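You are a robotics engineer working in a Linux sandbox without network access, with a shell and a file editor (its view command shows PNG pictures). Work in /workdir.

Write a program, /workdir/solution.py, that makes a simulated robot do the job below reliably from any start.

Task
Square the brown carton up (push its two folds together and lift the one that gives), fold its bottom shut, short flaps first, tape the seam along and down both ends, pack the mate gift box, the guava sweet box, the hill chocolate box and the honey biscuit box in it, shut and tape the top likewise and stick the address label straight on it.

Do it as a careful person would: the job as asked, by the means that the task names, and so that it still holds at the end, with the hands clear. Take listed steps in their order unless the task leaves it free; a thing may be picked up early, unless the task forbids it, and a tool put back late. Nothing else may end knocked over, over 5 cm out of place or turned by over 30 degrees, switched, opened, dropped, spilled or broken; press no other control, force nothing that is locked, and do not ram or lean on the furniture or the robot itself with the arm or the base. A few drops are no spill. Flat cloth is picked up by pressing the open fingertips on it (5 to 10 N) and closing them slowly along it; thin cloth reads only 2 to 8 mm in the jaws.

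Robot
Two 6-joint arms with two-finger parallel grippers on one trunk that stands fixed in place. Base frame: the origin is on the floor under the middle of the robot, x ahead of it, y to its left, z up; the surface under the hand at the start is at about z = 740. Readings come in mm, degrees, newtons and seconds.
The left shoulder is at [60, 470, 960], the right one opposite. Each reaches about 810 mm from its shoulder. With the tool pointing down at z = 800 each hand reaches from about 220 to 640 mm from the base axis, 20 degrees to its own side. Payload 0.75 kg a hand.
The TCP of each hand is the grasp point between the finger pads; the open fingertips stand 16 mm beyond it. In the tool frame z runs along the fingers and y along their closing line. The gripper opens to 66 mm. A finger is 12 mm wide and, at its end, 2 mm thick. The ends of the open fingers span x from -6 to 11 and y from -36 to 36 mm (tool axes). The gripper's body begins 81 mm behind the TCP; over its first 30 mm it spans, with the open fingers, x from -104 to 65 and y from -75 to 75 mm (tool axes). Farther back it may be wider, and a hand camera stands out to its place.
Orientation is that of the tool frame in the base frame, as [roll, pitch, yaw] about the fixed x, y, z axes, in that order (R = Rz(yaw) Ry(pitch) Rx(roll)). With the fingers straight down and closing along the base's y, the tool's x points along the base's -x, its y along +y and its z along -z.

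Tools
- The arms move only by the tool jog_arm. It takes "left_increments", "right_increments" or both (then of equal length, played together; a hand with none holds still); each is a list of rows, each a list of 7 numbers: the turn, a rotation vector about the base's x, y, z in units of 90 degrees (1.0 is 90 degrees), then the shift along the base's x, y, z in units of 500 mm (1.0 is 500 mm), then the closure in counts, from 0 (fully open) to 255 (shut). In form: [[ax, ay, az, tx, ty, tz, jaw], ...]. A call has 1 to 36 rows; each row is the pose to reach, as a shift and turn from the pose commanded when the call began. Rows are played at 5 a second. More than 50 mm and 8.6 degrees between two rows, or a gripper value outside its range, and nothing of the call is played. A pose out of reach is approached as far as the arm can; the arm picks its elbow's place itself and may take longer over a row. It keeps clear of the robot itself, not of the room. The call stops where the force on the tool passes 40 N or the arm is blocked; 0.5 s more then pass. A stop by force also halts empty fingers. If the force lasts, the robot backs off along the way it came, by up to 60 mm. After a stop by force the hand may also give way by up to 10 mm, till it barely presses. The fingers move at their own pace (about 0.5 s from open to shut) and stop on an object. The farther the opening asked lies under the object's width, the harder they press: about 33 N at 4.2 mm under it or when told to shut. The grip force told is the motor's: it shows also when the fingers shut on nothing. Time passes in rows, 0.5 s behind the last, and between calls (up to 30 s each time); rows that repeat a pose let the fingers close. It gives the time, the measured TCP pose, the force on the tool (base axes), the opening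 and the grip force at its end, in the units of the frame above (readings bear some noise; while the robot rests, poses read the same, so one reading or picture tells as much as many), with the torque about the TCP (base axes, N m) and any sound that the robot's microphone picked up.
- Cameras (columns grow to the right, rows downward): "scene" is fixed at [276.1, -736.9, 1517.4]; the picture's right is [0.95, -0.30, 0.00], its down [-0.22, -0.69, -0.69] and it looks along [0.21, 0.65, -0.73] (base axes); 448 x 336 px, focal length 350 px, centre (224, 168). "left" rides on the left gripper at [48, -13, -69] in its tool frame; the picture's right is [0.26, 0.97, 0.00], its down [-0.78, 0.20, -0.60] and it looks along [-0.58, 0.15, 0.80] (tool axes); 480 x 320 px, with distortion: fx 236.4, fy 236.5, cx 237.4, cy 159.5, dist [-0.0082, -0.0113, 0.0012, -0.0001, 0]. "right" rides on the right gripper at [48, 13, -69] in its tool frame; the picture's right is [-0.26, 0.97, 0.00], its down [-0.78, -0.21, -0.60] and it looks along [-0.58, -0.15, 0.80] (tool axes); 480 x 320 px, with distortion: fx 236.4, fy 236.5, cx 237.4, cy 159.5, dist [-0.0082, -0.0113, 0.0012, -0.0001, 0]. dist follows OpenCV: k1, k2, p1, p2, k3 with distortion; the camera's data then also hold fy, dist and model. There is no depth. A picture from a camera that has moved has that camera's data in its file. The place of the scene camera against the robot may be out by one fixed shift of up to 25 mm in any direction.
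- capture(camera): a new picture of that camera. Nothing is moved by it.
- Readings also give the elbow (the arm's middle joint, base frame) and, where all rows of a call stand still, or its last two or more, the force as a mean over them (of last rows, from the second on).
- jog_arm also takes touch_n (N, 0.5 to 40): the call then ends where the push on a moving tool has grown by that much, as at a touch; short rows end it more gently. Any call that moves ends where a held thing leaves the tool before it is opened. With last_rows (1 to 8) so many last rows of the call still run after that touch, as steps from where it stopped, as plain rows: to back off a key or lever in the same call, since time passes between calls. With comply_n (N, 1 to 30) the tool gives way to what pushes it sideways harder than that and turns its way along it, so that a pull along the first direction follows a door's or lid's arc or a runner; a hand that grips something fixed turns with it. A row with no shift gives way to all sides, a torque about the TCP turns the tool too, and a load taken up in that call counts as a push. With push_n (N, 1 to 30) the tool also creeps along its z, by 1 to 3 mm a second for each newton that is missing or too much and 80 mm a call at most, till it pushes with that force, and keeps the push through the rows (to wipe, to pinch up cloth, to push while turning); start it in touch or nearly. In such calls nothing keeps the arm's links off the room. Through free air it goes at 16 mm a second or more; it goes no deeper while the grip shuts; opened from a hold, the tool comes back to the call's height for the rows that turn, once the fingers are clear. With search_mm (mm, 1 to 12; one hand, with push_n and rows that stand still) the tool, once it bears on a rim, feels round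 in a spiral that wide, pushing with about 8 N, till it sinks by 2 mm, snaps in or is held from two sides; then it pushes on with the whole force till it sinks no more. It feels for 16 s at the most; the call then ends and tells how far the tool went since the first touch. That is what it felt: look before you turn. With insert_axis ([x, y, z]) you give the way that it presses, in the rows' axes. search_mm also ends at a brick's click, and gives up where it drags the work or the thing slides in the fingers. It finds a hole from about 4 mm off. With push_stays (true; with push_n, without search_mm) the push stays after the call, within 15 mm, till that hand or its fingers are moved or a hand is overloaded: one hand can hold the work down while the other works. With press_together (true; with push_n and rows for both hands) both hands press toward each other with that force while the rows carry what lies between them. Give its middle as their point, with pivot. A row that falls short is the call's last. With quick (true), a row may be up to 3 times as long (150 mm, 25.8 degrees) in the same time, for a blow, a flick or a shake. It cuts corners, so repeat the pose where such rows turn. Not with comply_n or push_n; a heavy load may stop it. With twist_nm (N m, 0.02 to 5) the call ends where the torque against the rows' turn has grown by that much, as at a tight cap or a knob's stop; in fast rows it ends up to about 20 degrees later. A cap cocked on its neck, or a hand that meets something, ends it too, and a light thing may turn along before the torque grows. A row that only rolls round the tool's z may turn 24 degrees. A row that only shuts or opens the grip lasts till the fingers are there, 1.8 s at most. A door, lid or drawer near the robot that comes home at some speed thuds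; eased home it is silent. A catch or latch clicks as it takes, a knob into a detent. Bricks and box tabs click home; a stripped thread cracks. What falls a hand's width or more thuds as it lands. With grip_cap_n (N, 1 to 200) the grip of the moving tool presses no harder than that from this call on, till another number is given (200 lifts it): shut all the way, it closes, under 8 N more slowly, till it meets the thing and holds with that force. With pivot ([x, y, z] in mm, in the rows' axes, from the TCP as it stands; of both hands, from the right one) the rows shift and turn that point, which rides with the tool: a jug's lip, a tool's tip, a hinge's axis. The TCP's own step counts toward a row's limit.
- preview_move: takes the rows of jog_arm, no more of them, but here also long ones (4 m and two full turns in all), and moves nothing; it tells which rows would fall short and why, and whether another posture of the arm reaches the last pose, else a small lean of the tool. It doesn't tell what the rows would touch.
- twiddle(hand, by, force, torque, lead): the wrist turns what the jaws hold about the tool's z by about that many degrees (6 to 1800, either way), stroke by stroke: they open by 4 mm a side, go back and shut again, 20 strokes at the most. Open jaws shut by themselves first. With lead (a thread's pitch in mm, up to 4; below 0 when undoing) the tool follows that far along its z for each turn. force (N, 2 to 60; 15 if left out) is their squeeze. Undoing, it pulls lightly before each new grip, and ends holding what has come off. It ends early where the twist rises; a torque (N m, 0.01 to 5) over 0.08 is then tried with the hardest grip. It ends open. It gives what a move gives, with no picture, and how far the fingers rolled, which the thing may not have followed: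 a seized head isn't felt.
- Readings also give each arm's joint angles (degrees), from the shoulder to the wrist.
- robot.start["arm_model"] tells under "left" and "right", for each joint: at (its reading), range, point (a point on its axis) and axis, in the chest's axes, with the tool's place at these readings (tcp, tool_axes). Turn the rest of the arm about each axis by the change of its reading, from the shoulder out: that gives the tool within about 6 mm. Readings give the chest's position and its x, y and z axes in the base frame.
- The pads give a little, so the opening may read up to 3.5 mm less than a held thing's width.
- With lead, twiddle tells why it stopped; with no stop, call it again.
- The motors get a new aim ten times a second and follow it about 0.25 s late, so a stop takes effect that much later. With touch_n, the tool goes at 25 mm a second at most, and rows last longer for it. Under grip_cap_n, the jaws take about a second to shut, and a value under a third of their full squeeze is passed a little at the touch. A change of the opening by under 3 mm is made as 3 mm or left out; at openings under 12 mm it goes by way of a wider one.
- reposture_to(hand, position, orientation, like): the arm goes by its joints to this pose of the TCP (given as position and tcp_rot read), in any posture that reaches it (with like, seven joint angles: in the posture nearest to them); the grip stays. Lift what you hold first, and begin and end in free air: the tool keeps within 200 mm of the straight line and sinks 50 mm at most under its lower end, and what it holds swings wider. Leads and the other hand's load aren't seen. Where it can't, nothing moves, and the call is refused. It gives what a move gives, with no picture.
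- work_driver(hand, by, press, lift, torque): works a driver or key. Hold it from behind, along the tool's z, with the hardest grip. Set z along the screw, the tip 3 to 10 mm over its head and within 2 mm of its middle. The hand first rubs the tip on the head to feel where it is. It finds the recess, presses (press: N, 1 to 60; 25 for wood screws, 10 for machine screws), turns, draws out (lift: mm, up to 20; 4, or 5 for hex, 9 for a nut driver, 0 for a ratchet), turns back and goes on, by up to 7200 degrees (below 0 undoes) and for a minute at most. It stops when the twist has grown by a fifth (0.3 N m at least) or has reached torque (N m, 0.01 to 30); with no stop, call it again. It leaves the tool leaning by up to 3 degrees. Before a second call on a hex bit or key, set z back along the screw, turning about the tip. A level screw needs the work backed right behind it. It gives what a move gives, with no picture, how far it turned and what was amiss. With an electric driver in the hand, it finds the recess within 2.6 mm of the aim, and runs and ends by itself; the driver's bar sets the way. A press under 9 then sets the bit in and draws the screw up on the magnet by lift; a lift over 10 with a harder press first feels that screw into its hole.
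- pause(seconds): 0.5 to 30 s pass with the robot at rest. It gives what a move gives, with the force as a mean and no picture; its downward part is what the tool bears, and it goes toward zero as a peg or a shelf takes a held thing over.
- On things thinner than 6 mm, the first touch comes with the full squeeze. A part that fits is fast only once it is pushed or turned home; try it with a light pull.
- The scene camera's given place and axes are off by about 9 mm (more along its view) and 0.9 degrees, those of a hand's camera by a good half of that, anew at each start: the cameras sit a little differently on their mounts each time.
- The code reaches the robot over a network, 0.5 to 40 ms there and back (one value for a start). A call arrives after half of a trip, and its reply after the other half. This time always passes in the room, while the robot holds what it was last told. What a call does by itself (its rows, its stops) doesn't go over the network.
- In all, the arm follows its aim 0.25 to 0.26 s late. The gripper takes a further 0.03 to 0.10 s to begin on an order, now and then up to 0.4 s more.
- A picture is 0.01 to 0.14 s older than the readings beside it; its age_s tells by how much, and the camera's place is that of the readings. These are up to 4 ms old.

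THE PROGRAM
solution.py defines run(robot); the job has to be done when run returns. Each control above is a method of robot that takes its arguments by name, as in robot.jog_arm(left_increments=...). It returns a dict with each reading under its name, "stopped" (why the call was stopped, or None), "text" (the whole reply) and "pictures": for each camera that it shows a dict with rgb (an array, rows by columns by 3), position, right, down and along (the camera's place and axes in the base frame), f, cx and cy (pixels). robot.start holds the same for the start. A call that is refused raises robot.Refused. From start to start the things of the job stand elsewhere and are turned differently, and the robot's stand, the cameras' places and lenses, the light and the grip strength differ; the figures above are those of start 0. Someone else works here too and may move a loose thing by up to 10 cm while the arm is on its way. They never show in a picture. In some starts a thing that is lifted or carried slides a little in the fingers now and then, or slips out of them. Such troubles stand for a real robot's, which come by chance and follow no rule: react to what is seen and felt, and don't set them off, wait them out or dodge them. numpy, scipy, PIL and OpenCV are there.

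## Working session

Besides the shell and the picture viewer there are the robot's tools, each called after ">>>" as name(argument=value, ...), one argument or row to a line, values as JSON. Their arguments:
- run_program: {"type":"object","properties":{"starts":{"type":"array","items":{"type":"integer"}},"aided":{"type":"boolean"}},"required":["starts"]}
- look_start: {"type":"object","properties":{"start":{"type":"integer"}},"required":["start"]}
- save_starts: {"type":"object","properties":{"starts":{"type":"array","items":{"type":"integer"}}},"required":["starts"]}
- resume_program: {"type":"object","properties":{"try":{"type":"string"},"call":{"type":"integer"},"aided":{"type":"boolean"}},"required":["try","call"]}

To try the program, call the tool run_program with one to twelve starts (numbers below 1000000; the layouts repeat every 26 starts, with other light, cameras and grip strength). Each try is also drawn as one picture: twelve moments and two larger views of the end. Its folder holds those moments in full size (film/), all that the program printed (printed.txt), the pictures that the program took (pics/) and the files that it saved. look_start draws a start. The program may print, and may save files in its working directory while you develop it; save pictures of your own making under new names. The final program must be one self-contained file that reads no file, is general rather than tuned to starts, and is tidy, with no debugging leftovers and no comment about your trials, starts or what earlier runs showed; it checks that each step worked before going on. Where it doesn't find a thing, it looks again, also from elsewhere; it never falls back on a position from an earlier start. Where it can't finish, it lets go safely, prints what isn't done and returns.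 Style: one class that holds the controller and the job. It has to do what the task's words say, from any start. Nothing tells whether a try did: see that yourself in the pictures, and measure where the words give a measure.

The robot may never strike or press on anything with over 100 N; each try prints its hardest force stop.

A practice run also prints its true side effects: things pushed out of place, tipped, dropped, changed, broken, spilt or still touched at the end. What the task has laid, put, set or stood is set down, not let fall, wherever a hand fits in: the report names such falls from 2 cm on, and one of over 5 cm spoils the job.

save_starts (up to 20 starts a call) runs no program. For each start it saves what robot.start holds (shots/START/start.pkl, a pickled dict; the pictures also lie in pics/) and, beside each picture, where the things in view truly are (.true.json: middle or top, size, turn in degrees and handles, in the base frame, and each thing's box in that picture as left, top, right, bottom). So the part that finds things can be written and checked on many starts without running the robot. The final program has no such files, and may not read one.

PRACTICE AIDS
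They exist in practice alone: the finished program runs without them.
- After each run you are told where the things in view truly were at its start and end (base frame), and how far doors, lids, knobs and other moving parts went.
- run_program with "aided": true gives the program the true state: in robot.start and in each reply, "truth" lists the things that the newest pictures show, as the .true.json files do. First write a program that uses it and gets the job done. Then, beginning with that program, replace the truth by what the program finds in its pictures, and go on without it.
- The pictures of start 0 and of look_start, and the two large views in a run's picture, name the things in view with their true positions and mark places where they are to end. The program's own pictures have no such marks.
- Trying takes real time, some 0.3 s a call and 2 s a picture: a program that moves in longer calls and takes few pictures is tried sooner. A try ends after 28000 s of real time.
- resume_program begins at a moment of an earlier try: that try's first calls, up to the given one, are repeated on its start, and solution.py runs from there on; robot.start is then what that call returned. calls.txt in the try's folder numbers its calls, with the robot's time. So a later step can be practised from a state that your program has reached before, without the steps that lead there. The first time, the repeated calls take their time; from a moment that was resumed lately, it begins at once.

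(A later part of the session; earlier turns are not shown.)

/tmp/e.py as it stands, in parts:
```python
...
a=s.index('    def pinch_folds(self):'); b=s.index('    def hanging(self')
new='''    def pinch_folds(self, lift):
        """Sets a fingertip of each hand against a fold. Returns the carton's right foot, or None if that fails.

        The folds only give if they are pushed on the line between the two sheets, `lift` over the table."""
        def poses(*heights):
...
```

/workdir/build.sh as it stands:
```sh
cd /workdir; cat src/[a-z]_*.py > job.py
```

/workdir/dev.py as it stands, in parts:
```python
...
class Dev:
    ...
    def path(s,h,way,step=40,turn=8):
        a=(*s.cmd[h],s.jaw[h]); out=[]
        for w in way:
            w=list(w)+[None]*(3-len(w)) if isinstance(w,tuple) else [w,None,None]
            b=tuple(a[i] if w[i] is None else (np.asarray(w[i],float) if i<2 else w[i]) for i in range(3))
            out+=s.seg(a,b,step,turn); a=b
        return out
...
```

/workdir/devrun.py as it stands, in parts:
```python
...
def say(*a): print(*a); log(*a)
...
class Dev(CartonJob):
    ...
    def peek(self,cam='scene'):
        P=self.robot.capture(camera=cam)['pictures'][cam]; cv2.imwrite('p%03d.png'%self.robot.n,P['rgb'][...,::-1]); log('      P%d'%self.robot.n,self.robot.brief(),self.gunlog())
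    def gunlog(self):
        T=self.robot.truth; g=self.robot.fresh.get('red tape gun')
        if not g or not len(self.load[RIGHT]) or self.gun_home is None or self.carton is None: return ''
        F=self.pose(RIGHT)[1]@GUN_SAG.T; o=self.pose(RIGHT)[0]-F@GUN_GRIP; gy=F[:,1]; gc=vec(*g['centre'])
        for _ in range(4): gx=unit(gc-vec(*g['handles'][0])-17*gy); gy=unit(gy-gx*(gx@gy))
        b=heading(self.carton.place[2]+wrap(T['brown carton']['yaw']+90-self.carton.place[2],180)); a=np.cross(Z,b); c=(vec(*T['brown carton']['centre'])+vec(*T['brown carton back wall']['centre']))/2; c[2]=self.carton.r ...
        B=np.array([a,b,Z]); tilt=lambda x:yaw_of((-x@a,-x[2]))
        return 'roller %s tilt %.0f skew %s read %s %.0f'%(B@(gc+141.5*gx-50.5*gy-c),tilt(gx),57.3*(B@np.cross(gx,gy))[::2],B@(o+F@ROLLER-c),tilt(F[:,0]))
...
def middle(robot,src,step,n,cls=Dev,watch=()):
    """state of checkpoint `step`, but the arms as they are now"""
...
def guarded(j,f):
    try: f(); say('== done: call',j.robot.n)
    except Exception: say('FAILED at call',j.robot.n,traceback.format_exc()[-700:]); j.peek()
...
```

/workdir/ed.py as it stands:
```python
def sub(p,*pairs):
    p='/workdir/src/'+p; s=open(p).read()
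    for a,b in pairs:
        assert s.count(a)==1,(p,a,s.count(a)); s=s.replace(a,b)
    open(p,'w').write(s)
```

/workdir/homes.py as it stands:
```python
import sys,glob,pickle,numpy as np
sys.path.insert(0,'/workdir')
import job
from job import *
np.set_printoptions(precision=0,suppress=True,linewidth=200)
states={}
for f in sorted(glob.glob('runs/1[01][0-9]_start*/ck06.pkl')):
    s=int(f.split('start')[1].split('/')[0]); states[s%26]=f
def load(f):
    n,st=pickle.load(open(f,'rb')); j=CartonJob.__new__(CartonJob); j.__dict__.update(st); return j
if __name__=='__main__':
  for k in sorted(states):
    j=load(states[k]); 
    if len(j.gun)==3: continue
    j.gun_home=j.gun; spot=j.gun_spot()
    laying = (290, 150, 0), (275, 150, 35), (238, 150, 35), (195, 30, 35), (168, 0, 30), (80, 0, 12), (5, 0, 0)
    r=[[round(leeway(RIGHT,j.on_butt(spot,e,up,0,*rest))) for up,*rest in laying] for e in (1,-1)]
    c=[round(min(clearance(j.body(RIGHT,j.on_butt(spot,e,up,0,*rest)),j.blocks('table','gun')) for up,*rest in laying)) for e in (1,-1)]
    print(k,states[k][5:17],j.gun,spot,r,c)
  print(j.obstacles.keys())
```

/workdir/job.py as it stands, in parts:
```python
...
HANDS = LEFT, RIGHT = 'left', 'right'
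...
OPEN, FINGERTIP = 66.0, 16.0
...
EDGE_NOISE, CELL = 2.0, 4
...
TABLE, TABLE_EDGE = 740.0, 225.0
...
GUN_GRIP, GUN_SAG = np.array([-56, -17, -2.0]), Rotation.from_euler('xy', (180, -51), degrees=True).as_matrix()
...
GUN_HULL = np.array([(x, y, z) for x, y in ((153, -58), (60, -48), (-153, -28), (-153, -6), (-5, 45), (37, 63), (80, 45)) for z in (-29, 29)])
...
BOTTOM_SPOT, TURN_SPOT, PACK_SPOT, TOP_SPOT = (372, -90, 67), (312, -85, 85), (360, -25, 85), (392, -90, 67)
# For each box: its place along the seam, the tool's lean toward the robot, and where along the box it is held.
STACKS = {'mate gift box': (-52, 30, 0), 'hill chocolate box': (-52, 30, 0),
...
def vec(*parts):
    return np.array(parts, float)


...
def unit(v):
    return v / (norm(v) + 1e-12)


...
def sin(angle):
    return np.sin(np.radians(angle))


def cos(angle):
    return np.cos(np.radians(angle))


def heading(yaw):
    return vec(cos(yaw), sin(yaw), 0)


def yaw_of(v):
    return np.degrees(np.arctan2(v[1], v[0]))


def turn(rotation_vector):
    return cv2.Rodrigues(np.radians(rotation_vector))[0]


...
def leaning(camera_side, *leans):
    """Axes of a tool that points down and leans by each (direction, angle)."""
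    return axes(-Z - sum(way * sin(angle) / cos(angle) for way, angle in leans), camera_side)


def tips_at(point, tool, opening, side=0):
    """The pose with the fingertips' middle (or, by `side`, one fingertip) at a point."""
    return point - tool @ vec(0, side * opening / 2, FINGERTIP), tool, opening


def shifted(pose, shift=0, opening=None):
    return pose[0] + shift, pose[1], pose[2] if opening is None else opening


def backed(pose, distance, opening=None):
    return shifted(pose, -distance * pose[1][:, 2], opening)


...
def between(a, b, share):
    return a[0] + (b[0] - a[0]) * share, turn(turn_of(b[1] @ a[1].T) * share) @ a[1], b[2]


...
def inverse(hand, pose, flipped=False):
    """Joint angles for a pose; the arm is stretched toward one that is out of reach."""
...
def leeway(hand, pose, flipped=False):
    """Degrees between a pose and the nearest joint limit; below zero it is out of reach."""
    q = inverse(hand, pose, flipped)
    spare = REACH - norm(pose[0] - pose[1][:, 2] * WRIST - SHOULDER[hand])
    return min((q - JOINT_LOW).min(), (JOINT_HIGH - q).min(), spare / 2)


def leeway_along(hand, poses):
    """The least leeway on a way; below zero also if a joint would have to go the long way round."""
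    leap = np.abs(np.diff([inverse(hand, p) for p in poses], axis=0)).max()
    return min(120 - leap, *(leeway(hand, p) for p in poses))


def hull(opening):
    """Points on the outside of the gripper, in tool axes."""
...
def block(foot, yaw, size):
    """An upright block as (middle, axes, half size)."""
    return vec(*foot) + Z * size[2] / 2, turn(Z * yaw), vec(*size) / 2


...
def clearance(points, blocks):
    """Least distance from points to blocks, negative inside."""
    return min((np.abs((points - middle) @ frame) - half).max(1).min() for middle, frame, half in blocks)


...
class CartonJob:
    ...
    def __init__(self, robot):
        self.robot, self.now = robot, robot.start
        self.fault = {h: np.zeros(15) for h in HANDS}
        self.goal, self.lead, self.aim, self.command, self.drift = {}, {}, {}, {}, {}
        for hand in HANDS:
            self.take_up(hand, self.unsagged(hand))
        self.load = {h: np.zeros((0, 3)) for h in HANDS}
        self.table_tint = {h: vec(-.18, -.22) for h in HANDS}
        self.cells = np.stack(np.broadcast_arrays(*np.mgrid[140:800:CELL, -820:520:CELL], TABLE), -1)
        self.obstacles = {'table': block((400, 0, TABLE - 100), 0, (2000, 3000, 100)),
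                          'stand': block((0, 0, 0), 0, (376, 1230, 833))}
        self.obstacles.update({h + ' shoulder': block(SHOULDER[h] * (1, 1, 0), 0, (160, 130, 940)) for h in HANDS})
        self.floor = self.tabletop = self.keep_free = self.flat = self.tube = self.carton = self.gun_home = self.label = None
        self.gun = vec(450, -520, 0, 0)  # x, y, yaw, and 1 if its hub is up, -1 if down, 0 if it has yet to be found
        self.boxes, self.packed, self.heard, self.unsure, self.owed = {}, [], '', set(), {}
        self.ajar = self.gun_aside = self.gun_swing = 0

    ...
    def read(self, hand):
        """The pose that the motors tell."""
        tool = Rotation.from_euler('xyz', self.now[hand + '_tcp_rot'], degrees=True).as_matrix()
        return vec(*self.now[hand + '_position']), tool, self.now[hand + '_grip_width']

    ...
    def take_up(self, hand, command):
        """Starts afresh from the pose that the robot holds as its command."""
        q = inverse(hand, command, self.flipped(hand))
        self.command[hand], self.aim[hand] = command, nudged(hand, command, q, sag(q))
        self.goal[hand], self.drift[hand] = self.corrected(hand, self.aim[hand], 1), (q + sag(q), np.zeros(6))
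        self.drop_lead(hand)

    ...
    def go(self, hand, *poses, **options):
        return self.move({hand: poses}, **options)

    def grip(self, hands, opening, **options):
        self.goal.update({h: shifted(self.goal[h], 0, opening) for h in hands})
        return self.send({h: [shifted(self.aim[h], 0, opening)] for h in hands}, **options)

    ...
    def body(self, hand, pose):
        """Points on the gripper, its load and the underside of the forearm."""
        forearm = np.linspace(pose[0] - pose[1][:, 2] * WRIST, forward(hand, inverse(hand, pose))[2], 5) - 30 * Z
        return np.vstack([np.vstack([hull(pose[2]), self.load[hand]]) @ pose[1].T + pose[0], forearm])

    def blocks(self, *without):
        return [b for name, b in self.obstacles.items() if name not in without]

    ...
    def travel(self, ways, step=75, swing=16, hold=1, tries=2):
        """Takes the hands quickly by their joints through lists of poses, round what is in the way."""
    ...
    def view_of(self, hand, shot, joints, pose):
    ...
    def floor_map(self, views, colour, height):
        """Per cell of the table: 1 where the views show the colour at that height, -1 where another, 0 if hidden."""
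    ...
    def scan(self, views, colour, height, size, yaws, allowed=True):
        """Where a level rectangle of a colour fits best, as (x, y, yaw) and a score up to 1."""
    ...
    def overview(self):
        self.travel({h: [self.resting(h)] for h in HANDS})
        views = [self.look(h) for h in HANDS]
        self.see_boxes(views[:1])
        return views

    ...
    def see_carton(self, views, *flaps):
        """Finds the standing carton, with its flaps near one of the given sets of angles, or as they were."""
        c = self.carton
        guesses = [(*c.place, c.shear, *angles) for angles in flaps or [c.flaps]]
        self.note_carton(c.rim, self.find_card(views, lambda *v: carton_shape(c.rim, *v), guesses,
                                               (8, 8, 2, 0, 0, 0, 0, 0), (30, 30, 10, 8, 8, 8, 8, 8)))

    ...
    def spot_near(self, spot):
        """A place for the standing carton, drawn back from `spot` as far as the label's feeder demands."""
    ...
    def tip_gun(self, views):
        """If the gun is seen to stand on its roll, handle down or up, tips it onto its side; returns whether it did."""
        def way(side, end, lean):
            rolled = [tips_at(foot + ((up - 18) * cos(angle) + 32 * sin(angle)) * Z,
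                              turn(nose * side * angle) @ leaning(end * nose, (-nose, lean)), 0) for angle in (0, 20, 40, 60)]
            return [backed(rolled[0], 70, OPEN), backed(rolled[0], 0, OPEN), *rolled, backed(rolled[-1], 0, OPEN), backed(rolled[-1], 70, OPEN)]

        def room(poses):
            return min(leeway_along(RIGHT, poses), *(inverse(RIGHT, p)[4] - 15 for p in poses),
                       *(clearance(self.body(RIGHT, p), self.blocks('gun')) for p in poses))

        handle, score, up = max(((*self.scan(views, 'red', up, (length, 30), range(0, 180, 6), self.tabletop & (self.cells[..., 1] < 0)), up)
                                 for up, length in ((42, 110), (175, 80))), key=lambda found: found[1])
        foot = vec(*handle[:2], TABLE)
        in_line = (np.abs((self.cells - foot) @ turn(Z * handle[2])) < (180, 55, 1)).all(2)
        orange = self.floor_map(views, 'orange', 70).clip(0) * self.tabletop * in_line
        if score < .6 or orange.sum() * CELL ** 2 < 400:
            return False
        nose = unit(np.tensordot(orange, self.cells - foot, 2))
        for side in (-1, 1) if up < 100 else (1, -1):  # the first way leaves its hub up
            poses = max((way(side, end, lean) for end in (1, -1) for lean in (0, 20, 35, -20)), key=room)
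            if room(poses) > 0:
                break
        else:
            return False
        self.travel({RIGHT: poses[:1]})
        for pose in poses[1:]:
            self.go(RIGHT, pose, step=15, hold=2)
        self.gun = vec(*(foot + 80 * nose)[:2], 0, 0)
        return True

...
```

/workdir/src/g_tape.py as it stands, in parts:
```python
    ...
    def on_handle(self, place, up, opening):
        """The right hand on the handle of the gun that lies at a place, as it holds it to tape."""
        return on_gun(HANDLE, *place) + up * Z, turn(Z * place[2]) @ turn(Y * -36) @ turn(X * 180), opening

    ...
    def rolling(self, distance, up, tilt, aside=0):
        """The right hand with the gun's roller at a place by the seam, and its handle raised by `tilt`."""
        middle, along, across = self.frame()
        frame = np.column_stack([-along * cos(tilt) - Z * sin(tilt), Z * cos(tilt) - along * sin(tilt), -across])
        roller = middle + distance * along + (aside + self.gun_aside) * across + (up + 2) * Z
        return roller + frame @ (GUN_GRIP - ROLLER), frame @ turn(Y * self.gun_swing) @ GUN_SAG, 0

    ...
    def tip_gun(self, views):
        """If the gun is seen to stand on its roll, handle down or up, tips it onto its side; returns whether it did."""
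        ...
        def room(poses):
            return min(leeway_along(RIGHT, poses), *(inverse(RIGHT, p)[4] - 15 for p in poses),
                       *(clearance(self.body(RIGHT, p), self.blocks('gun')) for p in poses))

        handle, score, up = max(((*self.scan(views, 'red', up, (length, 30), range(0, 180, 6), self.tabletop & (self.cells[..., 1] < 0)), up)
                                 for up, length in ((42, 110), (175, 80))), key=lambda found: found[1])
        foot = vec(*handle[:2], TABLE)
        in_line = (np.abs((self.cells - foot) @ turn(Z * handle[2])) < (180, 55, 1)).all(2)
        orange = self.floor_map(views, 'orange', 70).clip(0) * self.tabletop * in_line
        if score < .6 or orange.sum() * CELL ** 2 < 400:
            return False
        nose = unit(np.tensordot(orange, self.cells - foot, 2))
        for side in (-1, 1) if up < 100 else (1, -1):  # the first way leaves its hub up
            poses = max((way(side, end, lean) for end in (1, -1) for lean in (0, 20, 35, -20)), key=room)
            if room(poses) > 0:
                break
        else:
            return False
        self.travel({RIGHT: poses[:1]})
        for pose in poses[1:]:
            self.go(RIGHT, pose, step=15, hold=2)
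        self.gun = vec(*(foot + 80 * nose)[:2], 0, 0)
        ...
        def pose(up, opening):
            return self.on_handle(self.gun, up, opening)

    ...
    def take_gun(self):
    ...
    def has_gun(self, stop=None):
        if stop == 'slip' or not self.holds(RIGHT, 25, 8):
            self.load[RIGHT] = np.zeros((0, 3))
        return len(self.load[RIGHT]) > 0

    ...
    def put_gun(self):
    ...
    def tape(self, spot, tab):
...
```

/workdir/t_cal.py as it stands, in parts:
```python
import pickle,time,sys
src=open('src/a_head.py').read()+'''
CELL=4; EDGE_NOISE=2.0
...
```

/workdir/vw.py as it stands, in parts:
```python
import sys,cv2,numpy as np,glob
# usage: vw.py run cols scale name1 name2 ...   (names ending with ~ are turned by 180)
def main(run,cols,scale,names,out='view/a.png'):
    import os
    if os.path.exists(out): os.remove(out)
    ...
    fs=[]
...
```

```bash
cd /workdir; d=runs/122_start34; grep "^#\|seek_gun" $d/log.txt | awk '/^#3(49|5|6)/{p=1} p' | sed 's/front \[.*red/red/; s/front \[.*//' | cut -c1-170 | head -32; echo; grep "^#.*\(tip_gun\|move_gun\)" $d/log.txt | grep -o "^#[0-9]*\|tip_gun\|move_gun" | paste - - | awk '$2!=l{printf "%s %s; ",$1,$2} {l=$2}'; python vw.py 122_34 4 .55 'f35[2-9]' 'f36*' 'p36*'; ls $d/film | tail -1
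```

```text
#349 t538 travel:538 rows 29 | r tips [ 300.9 -446.1 1053.8] lag [-1.1 -0.3 -5.9] F [ 3.7 -1.2 -1. ] w 21.8 q [-12 -49 137  23  58 -67] 
#350 t539  rows 1 | r tips [ 300.9 -444.7 1057.2] lag [-0.9 -1.6 -9.1] F [ 2.9 -0.1  1.6] w 66.0 q [-12 -50 137  23  57 -68] ['heard: thud']
#351 t540 put_gun:1585>bring_gun:1575 rows 2 | r tips [ 302.7 -445.  1108.5] lag [ -2.7  -1.3 -10.4] F [-1.9  0.8 -3.2] w 66.0 q [-13 -48 126  22  65 -64] 
#352 t542 put_gun:1585>bring_gun:1576>overview:1041>travel:538 rows 5 | l tips [ 325.5  191.3 1119.4] lag [ 1.1 -2.9 -1.6] F [-0.1  0.3 -0.2] w 66.0 q [ 31  -3  84  30  8
#353 look left put_gun:1585>bring_gun:1576>overview:1042>look:572 
#354 look right put_gun:1585>bring_gun:1576>overview:1042>look:572 
#355 t544 >take_gun:1552>see_gun:1484>search:857>repose:552>travel:538 rows 6 | r tips [ 297.1 -486.9 1058. ] lag [ -3.4  -0.6 -13.1] F [ 4.8 -0.8  2.7] w 66.0 q [ -4 -12
#356 look right ring_gun:1577>take_gun:1552>see_gun:1484>search:858>look:572 red [519.0, -672.0, 789.0] 131.0 90
   fit take_gun:1552>see_gun:1484>search:859>seek:1478>seek_gun:839 [ 485.1 -666.3  132. ] -> [ 500.2 -647.7  122.7] sd [6.4 5.4 3.6] agree 0.32
#357 t546 >take_gun:1552>see_gun:1484>search:857>repose:552>travel:538 rows 4 | r tips [ 307.  -335.5 1057.9] lag [ -3.8   0.3 -12.9] F [-4.7 -3.9 -3.8] w 66.0 q [ 28  -4
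#358 look right ring_gun:1577>take_gun:1552>see_gun:1484>search:858>look:572 
   fit take_gun:1552>see_gun:1484>search:859>seek:1478>seek_gun:839 [ 485.1 -666.3  132. ] -> [ 500.2 -647.7  122.7] sd [6.4 5.4 3.6] agree 0.20
#359 t548 >take_gun:1552>see_gun:1484>search:857>repose:552>travel:538 rows 6 | r tips [ 292.8 -636.1 1058.6] lag [ -2.8  -0.  -13.6] F [-4.6  2.7 -4. ] w 66.0 q [-36  -3
#360 look right ring_gun:1577>take_gun:1552>see_gun:1484>search:858>look:572 red [519.0, -672.0, 789.0] 131.0 90
   fit take_gun:1552>see_gun:1484>search:859>seek:1478>seek_gun:839 [ 503.6 -674.8  126. ] -> [ 510.3 -650.5  119.3] sd [3.1 3.  1.6] agree 0.28
#361 t550 >take_gun:1552>see_gun:1484>search:857>repose:552>travel:538 rows 4 | r tips [ 425.9 -483.8 1055.8] lag [ -2.1  -3.8 -10.9] F [-8.  -0.4 -4.4] w 66.0 q [ -2  13
#362 look right ring_gun:1577>take_gun:1552>see_gun:1484>search:858>look:572 red [519.0, -672.0, 789.0] 131.0 90
   fit take_gun:1552>see_gun:1484>search:859>seek:1478>seek_gun:839 [ 503.6 -674.8  126. ] -> [ 510.3 -650.5  119.3] sd [3.1 3.  1.6] agree 0.25
#363 t552 >take_gun:1552>see_gun:1484>search:857>repose:552>travel:538 rows 5 | r tips [ 163.7 -536.2 1056.7] lag [ -3.5  -1.8 -11.8] F [ 3.8 -0.5  2.2] w 66.0 q [-33 -34
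#364 look right ring_gun:1577>take_gun:1552>see_gun:1484>search:858>look:572 red [519.0, -672.0, 789.0] 131.0 90
   fit take_gun:1552>see_gun:1484>search:859>seek:1478>seek_gun:839 [ 531.1 -652.8  108. ] -> [ 518.1 -644.2  114.8] sd [3.5 3.8 2. ] agree 0.26
#365 t554 >take_gun:1552>see_gun:1484>search:857>repose:552>travel:538 rows 6 | r tips [ 181.5 -374.5 1056.7] lag [ -4.1  -2.  -11.8] F [-2.6 -2.  -3.1] w 66.0 q [ 38 -28
#366 look right ring_gun:1577>take_gun:1552>see_gun:1484>search:858>look:572 
   fit take_gun:1552>see_gun:1484>search:859>seek:1478>seek_gun:839 [ 531.1 -652.8  108. ] -> [ 518.1 -644.2  114.8] sd [3.5 3.8 2. ] agree 0.24

#175 tip_gun; #272 move_gun; #318 tip_gun; #330 move_gun; 11_555s.png
```

```bash
cd /workdir; cat > t122.py <<'E'
import sys,pickle; sys.path.insert(0,'/workdir')
from job import *
from homes import load
np.set_printoptions(precision=2,suppress=True)
j=load('runs/105_start34/ck06.pkl'); V=[]
for n in (356,358,360,362,364,366):
    d=pickle.load(open('runs/122_start34/v%d.pkl'%n,'rb')); j.fault=d['fault']; j.table_tint=d['tint']
    V.append(j.view_of(d['hand'],d['shot'],d['joints'],d['pose']))
    print(n,[(lambda r:(r[0],round(r[1],2)))(j.scan(V,'red',up,(l,30),range(0,180,6),j.tabletop&(j.cells[...,1]<0))) for up,l in((42,110),(175,80))])
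print(j.cells[j.tabletop].min(0),j.cells[j.tabletop].max(0))
cv2.imwrite('view/a.png',cv2.resize(np.vstack([np.hstack([np.uint8(v.rgb[...,::-1]) for v in V[k:k+3]]) for k in (0,3)]),None,fx=.7,fy=.7,interpolation=cv2.INTER_AREA))
E
python t122.py; sed -n '/def floor_map/,/def cover/p' job.py
```

```text
356 [(array([ 564., -724.,  126.]), np.float32(0.47)), (array([ 468., -660.,  108.]), np.float32(0.29))]
358 [(array([ 572., -736.,  126.]), np.float32(0.47)), (array([ 468., -660.,  108.]), np.float32(0.29))]
360 [(array([ 572., -736.,  120.]), np.float32(0.65)), (array([ 468., -696.,  108.]), np.float32(0.47))]
362 [(array([ 572., -736.,  120.]), np.float32(0.66)), (array([ 468., -684.,   90.]), np.float32(0.39))]
364 [(array([ 572., -736.,  120.]), np.float32(0.63)), (array([ 472., -684.,   90.]), np.float32(0.39))]
366 [(array([ 572., -736.,  120.]), np.float32(0.63)), (array([ 472., -684.,   90.]), np.float32(0.39))]
[ 228. -820.  740.] [796. 352. 740.]
    def floor_map(self, views, colour, height):
        """Per cell of the table: 1 where the views show the colour at that height, -1 where another, 0 if hidden."""
        votes, weights = 0, 1e-3
        for view in views:
            pixels = self.project(view, self.cells + Z * height)
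            rays = self.cells + Z * height - view.eye
            seen = sample(1 - view.masks['hidden'] * (.7 if colour == 'white' else 1), pixels)
            seen = seen * (rays[..., 2] ** 2 / (rays ** 2).sum(2)) ** 2
            votes, weights = votes + seen * (2 * sample(view.masks[colour], pixels) - 1), weights + seen
        return (votes / (weights + .05)).astype(np.float32)

    def scan(self, views, colour, height, size, yaws, allowed=True):
        """Where a level rectangle of a colour fits best, as (x, y, yaw) and a score up to 1."""
        chart, best = self.floor_map(views, colour, height), (None, -1)
        half = int(np.hypot(*size) / 2 / CELL) + 6
        grid = np.stack(np.mgrid[-half:half + 1, -half:half + 1], -1) * CELL
        for yaw in yaws:
            out = (np.abs(grid @ turn(Z * yaw)[:2, :2]) - vec(*size) / 2).max(2)
            inner, rim = out < 0, (out > 3) & (out < 22)
            score = cv2.filter2D(chart, -1, (.6 * inner / inner.sum() - .4 * rim / rim.sum()).astype(np.float32),
                                 borderType=cv2.BORDER_CONSTANT) * allowed
            if score.max() > best[1]:
                best = vec(*self.cells[np.unravel_index(score.argmax(), score.shape)][:2], yaw), score.max()
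        return best

    def cover(self, views, shape, guess, strides):
```

View /workdir/view/a.png

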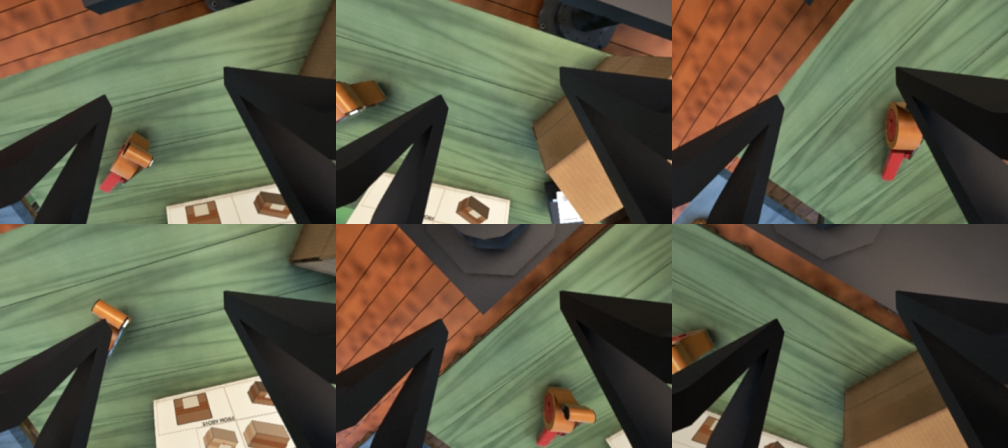

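```bash
cd /workdir; cat > tiptest.py <<'E'
import sys; sys.path.insert(0,'/workdir')
from job import *
from homes import load
j=load('runs/105_start34/ck06.pkl'); j.load[RIGHT]=np.zeros((0,3))
def way(foot,nose,up,side,end,lean,angles=(0,20,40,60)):
    rolled = [tips_at(foot + ((up - 18) * cos(angle) + 32 * sin(angle)) * Z, turn(nose * side * angle) @ leaning(end * nose, (-nose, lean)), 0) for angle in angles]
    return [backed(rolled[0], 70, OPEN), backed(rolled[0], 0, OPEN), *rolled, backed(rolled[-1], 0, OPEN), backed(rolled[-1], 70, OPEN)]
foot,nose=vec(572,-736,TABLE),heading(125)
for side,end,lean in itertools.product((-1,1),(1,-1),(20,0,-15,-30)):
    P=way(foot,nose,42,side,end,lean); roll=block(foot+138*nose,yaw_of(nose),(104,54,116))
    print(side,end,lean,[round(leeway(RIGHT,p)) for p in P],round(leeway_along(RIGHT,P)),round(min(inverse(RIGHT,p)[4] for p in P)),round(min(clearance(j.body(RIGHT,p),j.blocks('gun')) for p in P)),'roll',round(clearance(hull(OPEN)@P[1][1].T+P[1][0],[roll])))
E
python tiptest.py
```

```text
-1 1 20 [-40, -27, -27, -22, -8, -7, -7, -22] -40 94 7 roll 47
-1 1 0 [3, 6, 6, 18, 19, 13, 13, 19] 3 58 9 roll 14
-1 1 -15 [31, 22, 22, 27, 27, 21, 21, 29] 21 35 9 roll -5
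-1 1 -30 [38, 27, 27, 31, 30, 24, 24, 34] 24 11 3 roll -5
-1 -1 20 [-40, -27, -27, -22, -8, -7, -7, -22] -226 94 7 roll 43
-1 -1 0 [3, 6, 6, 6, 7, 13, 13, 19] -217 58 9 roll 17
-1 -1 -15 [31, 22, 22, 6, 21, 21, 21, 29] -202 35 9 roll -2
-1 -1 -30 [38, 27, 27, 16, 30, 24, 24, 34] -154 11 3 roll -2
1 1 20 [-40, -27, -27, -43, -59, -74, -74, -100] -100 109 7 roll 47
1 1 0 [3, 6, 6, -22, -31, -49, -49, -68] -68 74 9 roll 14
1 1 -15 [31, 22, 22, 11, -22, -27, -27, -40] -40 49 9 roll -5
1 1 -30 [38, 27, 27, 20, 10, -6, -6, -22] -22 30 3 roll -5
1 -1 20 [-40, -27, -27, -43, -59, -74, -74, -100] -100 109 7 roll 43
1 -1 0 [3, 6, 6, -22, -31, -49, -49, -68] -68 74 9 roll 17
1 -1 -15 [31, 22, 22, 11, -22, -27, -27, -40] -40 49 9 roll -2
1 -1 -30 [38, 27, 27, 20, 10, -6, -6, -22] -22 30 3 roll -2
```

```bash
cd /workdir; cat >> t122.py <<'E'
for k in (3,4,6):
    views=V[:k]; handle,score=j.scan(views,'red',42,(110,30),range(0,180,6),j.tabletop&(j.cells[...,1]<0))
    foot = vec(*handle[:2], TABLE)
    in_line = (np.abs((j.cells - foot) @ turn(Z * handle[2])) < (180, 55, 1)).all(2)
    orange = j.floor_map(views, 'orange', 70).clip(0) * j.tabletop * in_line
    nose = unit(np.tensordot(orange, j.cells - foot, 2)); print(handle,orange.sum()*16,yaw_of(nose))
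    fl=j.floor_map(views,'orange',70).clip(0)+j.floor_map(views,'card',70).clip(0)
    print((fl*j.tabletop*in_line).sum()*16, (j.floor_map(views,'table',70).clip(max=0)*-1*j.tabletop*in_line).sum()*16)
cv2.imwrite('view/a.png',cv2.resize(np.vstack([np.hstack([np.uint8(np.dstack([v.masks['card'],v.masks['orange'],v.masks['red']])*255) for v in V[k:k+3]]) for k in (0,3)]),None,fx=.5,fy=.5,interpolation=cv2.INTER_AREA))
E
python t122.py | tail -6
```

```text
[ 572. -736.  120.] 209.87137 136.80152649922155
4162.845 9714.01
[ 572. -736.  120.] 150.33421 140.61921306723215
3824.5347 9409.293
[ 572. -736.  120.] 190.27228 141.90276104448262
3474.2668 9613.936
```

```bash
cd /workdir; PYTHONPATH=. python - <<'E'
from ed import sub
sub('g_tape.py',("(0, 20, 35, -20)","(0, 20, 35, -8)"),
("""        orange = self.floor_map(views, 'orange', 70).clip(0) * self.tabletop * in_line
        if score < .6 or orange.sum() * CELL ** 2 < 400:
            return False
        nose = unit(np.tensordot(orange, self.cells - foot, 2))
""","""        rolls = (self.floor_map(views, colour, 70).clip(0) * self.tabletop * in_line for colour in ('orange', 'card'))
        roll = next((roll for roll in rolls if roll.sum() * CELL ** 2 > 400), None)  # in the shade tape looks like card
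        if score < .6 or roll is None:
            return False
        nose = unit(np.tensordot(roll, self.cells - foot, 2))
"""))
E
sh build.sh; cat >> t122.py <<'E'
j.load[RIGHT]=np.zeros((0,3))
j.travel=lambda *a,**k:print('travel',a[0][RIGHT][0][0]); j.go=lambda *a,**k:None
print(j.tip_gun(V[:3]),j.gun)
E
python t122.py | tail -2
cat > solution.py <<'E'
import sys; sys.path.insert(0,"/workdir")
from devrun import *
def run(robot):
    j=middle(robot,105,6,159); j.robot.more='gun'
    j.gun_home=j.gun.copy(); j.load[RIGHT]=(GUN_HULL-GUN_GRIP)@GUN_SAG; j.obstacles.pop('gun',None)
    for h in HANDS: j.command[h]=shifted(j.command[h],0,0 if h==RIGHT else OPEN); j.take_up(h,j.command[h])
    def f():
        close_by = vec(290, -450, 1060), turn(Z * -50) @ turn(Y * 70) @ turn(X * 90) @ GUN_SAG, 0
        for share in (1,.7,1.25,.85,1.1,.5,1):
            a=j.on_handle(j.gun,170,0); b=j.rolling(-168,45,74)
            j.travel({RIGHT:[between(a,close_by,share)] if share<=1 else [close_by,between(close_by,b,share-1)]},step=36,swing=9); j.grip([RIGHT],OPEN); j.has_gun('slip')
            j.peek(); g=j.robot.fresh.get('red tape gun'); say(share,g and (g['centre'],g['yaw'],g['tilt']))
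            j.gun = vec(*(j.pose(RIGHT)[0] + j.pose(RIGHT)[1] @ GUN_SAG.T @ -GUN_GRIP)[:2], 0, 0)
            j.go(RIGHT, shifted(j.goal[RIGHT], 50 * Z, OPEN)); j.see_carton(j.overview()); j.take_gun(); say('taken',j.robot.n)
        j.put_gun(); j.see_carton(j.overview()); j.tape(j.spot_near(BOTTOM_SPOT),60)
    guarded(j,f)
E
cp solution.py stage_drop2.py
```

```text
travel [ 564.66 -726.55  849.16]
True [ 522.91 -672.83    0.      0.  ]
```

>>> resume_program(
  try="105_start34",
  call=159,
  aided=true,
)

```text
start 34: the program ran to its end; ended at 313 s after 50 calls; force stops 0; side effects: none; picture: runs/123_start34/film.png
truly, at the start (base frame, mm): brown carton middle [380.0, -300.0, 742.0], turned -79.0 degrees; mate gift box middle [313.0, -84.0, 760.0], turned 12.0 degrees; brown carton inside top [336.0, -309.0, 828.0], turned -79.0 degrees; guava sweet box middle [387.0, 151.0, 757.0], turned 157.0 degrees; hill chocolate box middle [454.0, -103.0, 753.0], turned -156.0 degrees; honey biscuit box middle [456.0, 20.0, 760.0], turned 30.0 degrees; address label middle [613.0, -59.0, 815.0], turned -62.0 degrees; brown carton left wall middle [373.0, -266.0, 749.0], turned to 2.0 degrees (shut 90.0, open 0.0); brown carton front top flap middle [472.0, -282.0, 742.0], turned to 0.0 degrees (shut 90.0, open 0.0); brown carton back wall middle [413.0, -467.0, 752.0], turned to 178.0 degrees (shut 90.0, open 0.0); brown carton left top flap middle [462.0, -248.0, 749.0], turned to 0.0 degrees (shut 90.0, open 0.0); brown carton back top flap middle [505.0, -449.0, 752.0], turned to 0.0 degrees (shut 90.0, open 0.0); brown carton front bottom flap middle [288.0, -318.0, 742.0], turned to 0.0 degrees (shut 90.0, open 0.0); brown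 carton left bottom flap middle [285.0, -283.0, 749.0], turned to 0.0 degrees (shut 90.0, open 0.0); brown carton back bottom flap middle [321.0, -485.0, 752.0], turned to 0.0 degrees (shut 90.0, open 0.0); brown carton right bottom flap middle [332.0, -519.0, 745.0], turned to -0.0 degrees (shut 90.0, open 0.0)
truly, at the end (base frame, mm): brown carton middle [423.0, -20.0, 876.0], turned 154.0 degrees; mate gift box middle [565.0, 164.0, 760.0], turned 89.0 degrees; guava sweet box middle [294.0, 162.0, 757.0], turned 89.0 degrees; honey biscuit box middle [474.0, 147.0, 760.0], turned 89.0 degrees; address label middle [613.0, -59.0, 815.0], turned -62.0 degrees; brown carton front bottom flap middle [409.0, -48.0, 957.0], turned to 46.0 degrees (shut 90.0, open 0.0); brown carton right bottom flap middle [311.0, -64.0, 924.0], turned to 88.8 degrees (shut 90.0, open 0.0); brown carton back bottom flap middle [355.0, -146.0, 957.0], turned to 45.7 degrees (shut 90.0, open 0.0); brown carton back wall middle [342.0, -174.0, 876.0], turned to 92.3 degrees (shut 90.0, open 0.0); brown carton right wall middle [272.0, -44.0, 876.0], turned to 87.7 degrees (shut 90.0, open 0.0); red tape gun middle [504.0, -380.0, 789.0], turned -102.0 degrees; brown carton left bottom flap middle [454.0, -130.0, 924.0], turned to 88.8 degrees (shut 90.0, open 0.0); brown carton back top flap middle [342.0, -173.0, 783.0], turned to 1.6 degrees (shut 90.0, open 0.0); brown carton front top flap middle [422.0, -21.0, 783.0], turned to 1.5 degrees (shut 90.0, open 0.0); brown carton right top flap middle [273.0, -44.0, 787.0], turned to -0.0 degrees (shut 90.0, open 0.0)
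truly, parts that move: brown carton left wall turns from 90 (shut) to 0 (open) degrees: 2 at the start, 2 to 87.7 on the way, 87.7 at the end; brown carton front top flap turns from 90 (shut) to 0 (open) degrees: 0 at the start, 0 to 1.5 on the way, 1.5 at the end; brown carton back wall turns from 90 (shut) to 0 (open) degrees: 178 at the start, 92.3 to 178 on the way, 92.3 at the end; brown carton left top flap turns from 90 (shut) to 0 (open) degrees: 0 at the start, 0 to 0 on the way, 0 at the end; brown carton back top flap turns from 90 (shut) to 0 (open) degrees: 0 at the start, 0 to 1.6 on the way, 1.6 at the end; brown carton front bottom flap turns from 90 (shut) to 0 (open) degrees: 0 at the start, 0 to 46 on the way, 46 at the end; brown carton left bottom flap turns from 90 (shut) to 0 (open) degrees: 0 at the start, 0 to 88.8 on the way, 88.8 at the end; brown carton back bottom flap turns from 90 (shut) to 0 (open) degrees: 0 at the start, 0 to 45.7 on the way, 45.7 at the end
1 ([445.0, -530.0, 769.0], 160.0, 0)
taken 189
0.7 ([504.0, -380.0, 789.0], -102.0, 90)
FAILED at call 208 ay('== done: call',j.robot.n)
         ~^^
  File "solution.py", line 14, in f
    j.go(RIGHT, shifted(j.goal[RIGHT], 50 * Z, OPEN)); j.see_carton(j.overview()); j.take_gun(); say('taken',j.robot.n)
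                                                                                   ~~~~~~~~~~^^
  File "/workdir/job.py", line 1553, in take_gun
    if not self.see_gun(handy):
           ~~~~~~~~~~~~^^^^^^^
  File "/workdir/job.py", line 1485, in see_gun
    self.search(RIGHT, 'tape gun', seek, before)
    ~~~~~~~~~~~^^^^^^^^^^^^^^^^^^^^^^^^^^^^^^^^^
  File "/workdir/job.py", line 861, in search
    raise RuntimeError(f'the {what} is not to be seen')
RuntimeError: the tape gun is not to be seen
```

```bash
cd /workdir; cp job_119.py solution.py
```

```text
(no output)
```

```bash
cd /workdir; cat > t123.py <<'E'
import sys,pickle,glob; sys.path.insert(0,'/workdir')
from job import *
from homes import load
np.set_printoptions(precision=2,suppress=True)
j=load('runs/105_start34/ck06.pkl'); V=[]; j.load[RIGHT]=np.zeros((0,3))
for f in sorted(glob.glob('runs/123_start34/v*.pkl'))[-6:]:
    d=pickle.load(open(f,'rb')); j.fault=d['fault']; j.table_tint=d['tint']
    V.append(j.view_of(d['hand'],d['shot'],d['joints'],d['pose']))
    print(f[-7:-4],[(lambda r:(r[0],round(float(r[1]),2)))(j.scan(V,'red',up,(l,30),range(0,180,6),j.tabletop&(j.cells[...,1]<0))) for up,l in((42,110),(175,80))])
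def way(foot,nose,up,side,end,lean,angles=(0,20,40,60)):
    rolled = [tips_at(foot + ((up - 18) * cos(angle) + 32 * sin(angle)) * Z, turn(nose * side * angle) @ leaning(end * nose, (-nose, lean)), 0) for angle in angles]
    return [backed(rolled[0], 70, OPEN), backed(rolled[0], 0, OPEN), *rolled, backed(rolled[-1], 0, OPEN), backed(rolled[-1], 70, OPEN)]
foot,nose=vec(525,-281,TABLE),heading(-102)
for side,end,lean in itertools.product((-1,1),(1,-1),(20,0,-8)):
    P=way(foot,nose,42,side,end,lean)
    print(side,end,lean,[round(leeway(RIGHT,p)) for p in P],round(leeway_along(RIGHT,P)),round(min(inverse(RIGHT,p)[4] for p in P)),[round(clearance(j.body(RIGHT,p),j.blocks('gun'))) for p in P])
cv2.imwrite('view/a.png',cv2.resize(np.vstack([np.hstack([np.uint8(v.rgb[...,::-1]) for v in V[k:k+3]]) for k in (0,3)]),None,fx=.6,fy=.6,interpolation=cv2.INTER_AREA))
E
python t123.py; for r in 115 116 117; do echo $r; grep -h "tip_gun\|topple" runs/${r}_start53/log.txt | grep "^#.* t[0-9]" | head -5 | cut -c1-170; cat runs/${r}_start53/printed.txt | cut -c1-100 | head -8; done
```

```text
198 [(array([ 476., -464.,    0.]), 0.22), (array([ 432., -484.,    0.]), 0.23)]
200 [(array([ 516., -296.,   90.]), 0.83), (array([ 448., -332.,   90.]), 0.56)]
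202 [(array([ 516., -296.,   90.]), 0.83), (array([ 448., -332.,   90.]), 0.56)]
204 [(array([ 516., -292.,   90.]), 0.8), (array([ 448., -332.,   90.]), 0.55)]
206 [(array([ 516., -292.,   90.]), 0.8), (array([ 448., -332.,   90.]), 0.55)]
208 [(array([ 516., -292.,   90.]), 0.83), (array([ 448., -332.,   90.]), 0.4)]
-1 1 20 [11, 17, 17, -7, -31, -52, -52, -81] -81 79 [-9, -4, -4, 15, 22, 14, 7, 40]
-1 1 0 [34, 27, 27, 13, -22, -39, -39, -66] -66 58 [8, 8, 8, 33, 38, 21, 9, 44]
-1 1 -8 [37, 30, 30, 17, -22, -33, -33, -57] -57 51 [20, 18, 21, 32, 37, 19, 9, 44]
-1 -1 20 [11, 17, 17, -7, -31, -52, -52, -81] -81 79 [-9, -4, -4, 29, 36, 14, 7, 40]
-1 -1 0 [34, 27, 27, 13, -22, -39, -39, -66] -66 58 [8, 8, 8, 33, 38, 21, 9, 44]
-1 -1 -8 [37, 30, 30, 17, -22, -33, -33, -57] -57 51 [20, 18, 21, 32, 37, 19, 9, 44]
1 1 20 [11, 17, 17, 26, 29, 24, 24, 30] 11 54 [-9, -4, -4, -25, -58, -58, -58, -79]
1 1 0 [34, 27, 27, 36, 38, 32, 32, 41] 27 28 [8, 8, 8, -19, -61, -72, -72, -73]
1 1 -8 [37, 30, 30, 38, 40, 33, 33, 43] 30 19 [20, 18, 21, -19, -54, -58, -58, -45]
1 -1 20 [11, 17, 17, 18, 3, 24, 24, 30] -209 54 [-9, -4, -4, -25, -58, -55, -55, -79]
1 -1 0 [34, 27, 27, 29, 17, 32, 32, 41] -184 28 [8, 8, 8, 2, -18, -33, -33, -30]
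1 -1 -8 [37, 30, 30, 38, 33, 33, 33, 43] -156 19 [20, 18, 21, 11, -20, -19, -19, -7]
115
#202 t312 26>see_gun:1462>search:851>seek:1456>tip_gun:1447>travel:532 rows 5 | r tips [ 592.  -439.6  943.2] lag [-6.6 -2.  -5.2] F [0.9 0.3 3.2] w 0.0 q [ 4 39 51 -1 90
#203 t317 take_gun:1526>see_gun:1462>search:851>seek:1456>tip_gun:1448 rows 25 | r tips [ 488.7 -386.6  933.2] lag [-3.   2.5 -5.2] F [ 1.  -0.8 -3.9] w 0.0 q [12 18 87 -
#214 t328 26>see_gun:1462>search:851>seek:1456>tip_gun:1447>travel:532 rows 4 | r tips [ 383.9 -374.8  944.1] lag [-2.2  2.3 -6.1] F [5.8 2.  0.8] w 0.0 q [ 17   0 110  -
#215 t333 take_gun:1526>see_gun:1462>search:851>seek:1456>tip_gun:1448 rows 25 | r tips [ 485.5 -431.3  933.5] lag [-4.3  1.4 -5.5] F [ 0.4  0.3 -3.2] w 0.0 q [ 6 17 90 -
#222 t341 26>see_gun:1462>search:851>seek:1456>tip_gun:1447>travel:532 rows 5 | r tips [ 561.  -518.   941.3] lag [-3.2  2.8 -3.3] F [-9.3  0.4 -1.6] w 0.0 q [ -4  32  63
([527.0, -430.0, 827.0], 45.0, 90)
FAILED at call 281 Traceback (most recent call last):
  File "/workdir/devrun.py", line 104, in guarded
    try: f(); say('== done: call',j.robot.n)
         ~^^
  File "solution.py", line 18, in f
    j.gun=vec(x,y,0,0); j.see_carton(j.overview(),(90,90,90,90)); j.take_gun(); say('taken',j.robot.
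                                                                  ~~~~~~~~~~^^
116
#204 t313 35>see_gun:1471>search:851>seek:1465>tip_gun:1456>travel:532 rows 8 | r tips [ 393.  -588.8  842.3] lag [-4.8  0.9 -5.3] F [ 5.3 -1.5 -2.2] w 65.7 q [-19  11 11
#205 t315 take_gun:1535>see_gun:1471>search:851>seek:1465>tip_gun:1458 rows 7 | r tips [ 391.8 -588.6  769.7] lag [-3.5  0.7 -5.7] F [ 1.2 -0.4  2. ] w 65.7 q [-19  21 12
#206 t316 take_gun:1535>see_gun:1471>search:851>seek:1465>tip_gun:1458 rows 3 | r tips [ 391.6 -588.6  769.2] lag [-3.3  0.7 -5.2] F [ 0.7 -0.6  3. ] w 33.8 q [-19  21 12
#211 t321 take_gun:1535>see_gun:1471>search:851>seek:1465>tip_gun:1458 rows 10 | r tips [ 391.7 -592.   777.1] lag [-7.8  8.  -3. ] F [ 5.6 -2.1 -4.6] w 33.8 q [-13  14 1
#212 t323 take_gun:1535>see_gun:1471>search:851>seek:1465>tip_gun:1458 rows 3 | r tips [ 391.9 -591.7  778.5] lag [-8.   7.7 -4.4] F [ 4.3 -1.9 -3.2] w 65.7 q [-13  14 13
([518.0, -447.0, 825.0], 47.0, 90)
FAILED at call 215                                                  ~~~~~~~~~~^^
  File "/workdir/job.py", line 1535, in take_gun
    if not self.see_gun(handy):
           ~~~~~~~~~~~~^^^^^^^
  File "/workdir/job.py", line 1471, in see_gun
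    self.search(RIGHT, 'tape gun', seek, before)
    ~~~~~~~~~~~^^^^^^^^^^^^^^^^^^^^^^^^^^^^^^^^^
117
#202 t312 35>see_gun:1471>search:851>seek:1465>tip_gun:1456>travel:532 rows 6 | r tips [ 497.8 -471.9  971.3] lag [-6.1 -0.1 -4.3] F [9.5 0.1 0.9] w 65.7 q [  1  17  81  
#203 t314 take_gun:1535>see_gun:1471>search:851>seek:1465>tip_gun:1458 rows 7 | r tips [ 496.7 -472.2  902.3] lag [-5.   0.2 -5.3] F [ 0.7 -0.1  2.4] w 65.7 q [  1  20  9
#204 t315 take_gun:1535>see_gun:1471>search:851>seek:1465>tip_gun:1458 rows 3 | r tips [ 496.3 -473.   901.7] lag [-4.5  1.  -4.7] F [ 0.4 -0.5  3.3] w 33.8 q [  1  20  9
#205 t317 take_gun:1535>see_gun:1471>search:851>seek:1465>tip_gun:1458 rows 5 | r tips [ 495.  -470.8  901. ] lag [-3.4 -1.1 -2.6] F [ 5.8  1.  -0.5] w 33.8 q [  8  12 10
#206 t318 take_gun:1535>see_gun:1471>search:851>seek:1465>tip_gun:1458 rows 5 | r tips [ 493.  -474.1  882.9] lag [-1.5  2.  -2.3] F [-0.4  0.6  0.8] w 33.8 q [ 16  12 11
([526.0, -435.0, 827.0], 45.0, 90)
taken 233
([478.0, -493.0, 827.0], 85.0, 90)
FAILED at call 254 ne 104, in guarded
    try: f(); say('== done: call',j.robot.n)
         ~^^
  File "solution.py", line 18, in f
    j.gun=vec(x,y,0,0); j.see_carton(j.overview(),(90,90,90,90)); j.take_gun(); say('taken',j.robot.
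```

View /workdir/view/a.png

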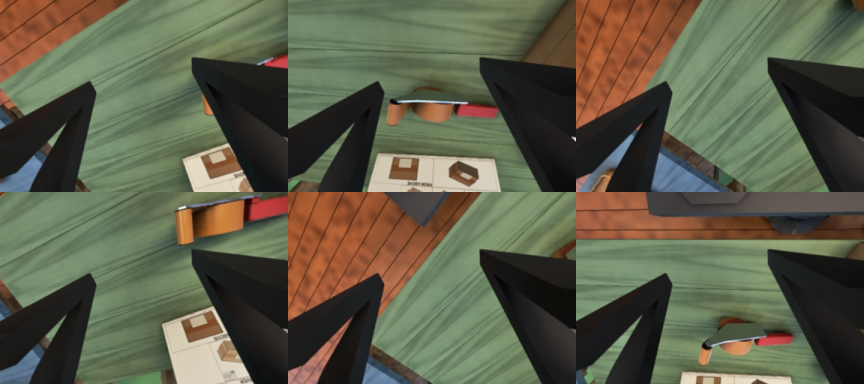

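```bash
cd /workdir; PYTHONPATH=. python - <<'E'
from ed import sub
sub('g_tape.py',
("""        def way(side, end, lean):
            rolled = [tips_at(foot + ((up - 18) * cos(angle) + 32 * sin(angle)) * Z,
                              turn(nose * side * angle) @ leaning(end * nose, (-nose, lean)), 0) for angle in (0, 20, 40, 60)]
""","""        def way(side, goal, end, lean):
            rolled = [tips_at(point + ((up - 18) * cos(angle) + 32 * sin(angle)) * Z,
                              turn(nose * side * angle) @ leaning(end * nose, (-nose, lean)), 0)
                      for point, angle in ((foot, 0), (goal, 0), (goal, 20), (goal, 40), (goal, 60))]
"""),
("""        for side in (-1, 1) if up < 100 else (1, -1):  # the first way leaves its hub up
            poses = max((way(side, end, lean) for end in (1, -1) for lean in (0, 20, 35, -8)), key=room)
""","""        for side, goal in itertools.product((1, -1), np.linspace(foot, vec(*GUN_SPOT, TABLE) - 90 * nose, 3)):
            poses = max((way(side, goal, end, lean) for end in (1, -1) for lean in (0, 20, 35, -8)), key=room)
"""),
("self.gun = vec(*(foot + 80 * nose)[:2], 0, 0)","self.gun = vec(*(goal + 80 * nose)[:2], 0, 0)"),
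('''"""If the gun is seen to stand on its roll, handle down or up, tips it onto its side; returns whether it did."""''',
'''"""If the gun is seen to stand on its roll, handle down or up, tips it onto its side; returns whether it did.

        Where the hand has no room for that, it first slides the gun into the open. By choice the hub is left up."""'''))
sub('a_head.py',("# For each box: its place","GUN_SPOT = 450, -520  # the middle of the right hand's part of the table\n# For each box: its place"))
import glob
for f in glob.glob('src/*.py'):
    s=open(f).read()
    if "self.gun = vec(450, -520, 0, 0)" in s: open(f,'w').write(s.replace("self.gun = vec(450, -520, 0, 0)","self.gun = vec(*GUN_SPOT, 0, 0)")); print(f)
E
sh build.sh; cat > tiptest.py <<'E'
import sys; sys.path.insert(0,'/workdir')
from job import *
from homes import load
from multiprocessing import Pool
j=load('runs/105_start34/ck06.pkl'); j.load[RIGHT]=np.zeros((0,3))
def plan(centre,nose,up):
    foot=centre-(100 if up<100 else 70)*nose
    if min(clearance(np.array([centre+d*nose+30*Z for d in (-150,0,150)]),j.blocks('gun','table')),99)<25: return ' '
    def way(side, goal, end, lean):
        rolled = [tips_at(point + ((up - 18) * cos(angle) + 32 * sin(angle)) * Z, turn(nose * side * angle) @ leaning(end * nose, (-nose, lean)), 0)
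                  for point, angle in ((foot, 0), (goal, 0), (goal, 20), (goal, 40), (goal, 60))]
        return [backed(rolled[0], 70, OPEN), backed(rolled[0], 0, OPEN), *rolled, backed(rolled[-1], 0, OPEN), backed(rolled[-1], 70, OPEN)]
    def room(poses):
        return min(leeway_along(RIGHT, poses), *(inverse(RIGHT, p)[4] - 15 for p in poses),*(clearance(j.body(RIGHT, p), j.blocks('gun')) for p in poses))
    for k,(side,goal) in enumerate(itertools.product((1,-1),np.linspace(foot, vec(*GUN_SPOT, TABLE) - 90 * nose, 3))):
        if max(room(way(side,goal,e,l)) for e in (1,-1) for l in (0,20,35,-8))>0: return '+12oab'[k]
    return '.'
def row(a):
    up,x=a; return '%d %d  '%a+' |'.join(''.join(plan(vec(x,y,TABLE),heading(a),up) for a in range(0,360,30)) for y in (-320,-400,-500,-600,-700))
print('\n'.join(Pool(4).map(row,list(itertools.product((42,175),(300,380,460,540,600))))))
E
python tiptest.py
```

```text
src/b_move.py
42 300      +     .  |  .++   1o.  |  .++   +2.  | ++++  ++1.  |++2++ +++12 
42 380  ++   12.   1 |++++++22oo21 |+++++++++o11 |++2o++++++1+ |++2o+++++1++
42 460  +++  212.  . |+++ o2122 ++ |+++oo1+++.++ |++2oo+++++++ |+12oo+++++++
42 540  +++o 2122. . |++1oo21221++ |++2oo2+++1++ |++2oo2++++++ |+12o...+++++
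42 600  ++1oa ....1  |++2oo...2.++ |++2ao...+1++ |+12.....2+++ |+1a......+++
175 300      +     1  |  +++   +11  |  +++   +11  | ++++  ++11  |++o++ +++++ 
175 380  ++   122   + |+++oo+121+++ |+++o++++++++ |++oo++++++++ |++oo++++++++
175 460  +++  212.  + |+++ o1121 ++ |+++oo+++++++ |++ooo+++++++ |+1ooo+++++++
175 540  +++o 2122. + |+++oo21222++ |++ooo2++++++ |++ooo2++++++ |+1oo....++++
175 600  ++1o. ....b  |++oo......++ |++o.......++ |+1o......+++ |+1.......+++
```

```bash
cd /workdir; sed -i 's/for share in (1,.7,1.25,.85,1.1,.5,1):/for share in (.7,1,1.25,.85,1.1,.5,.7,1):/' stage_drop2.py; cp stage_drop2.py solution.py
```

```text
(no output)
```

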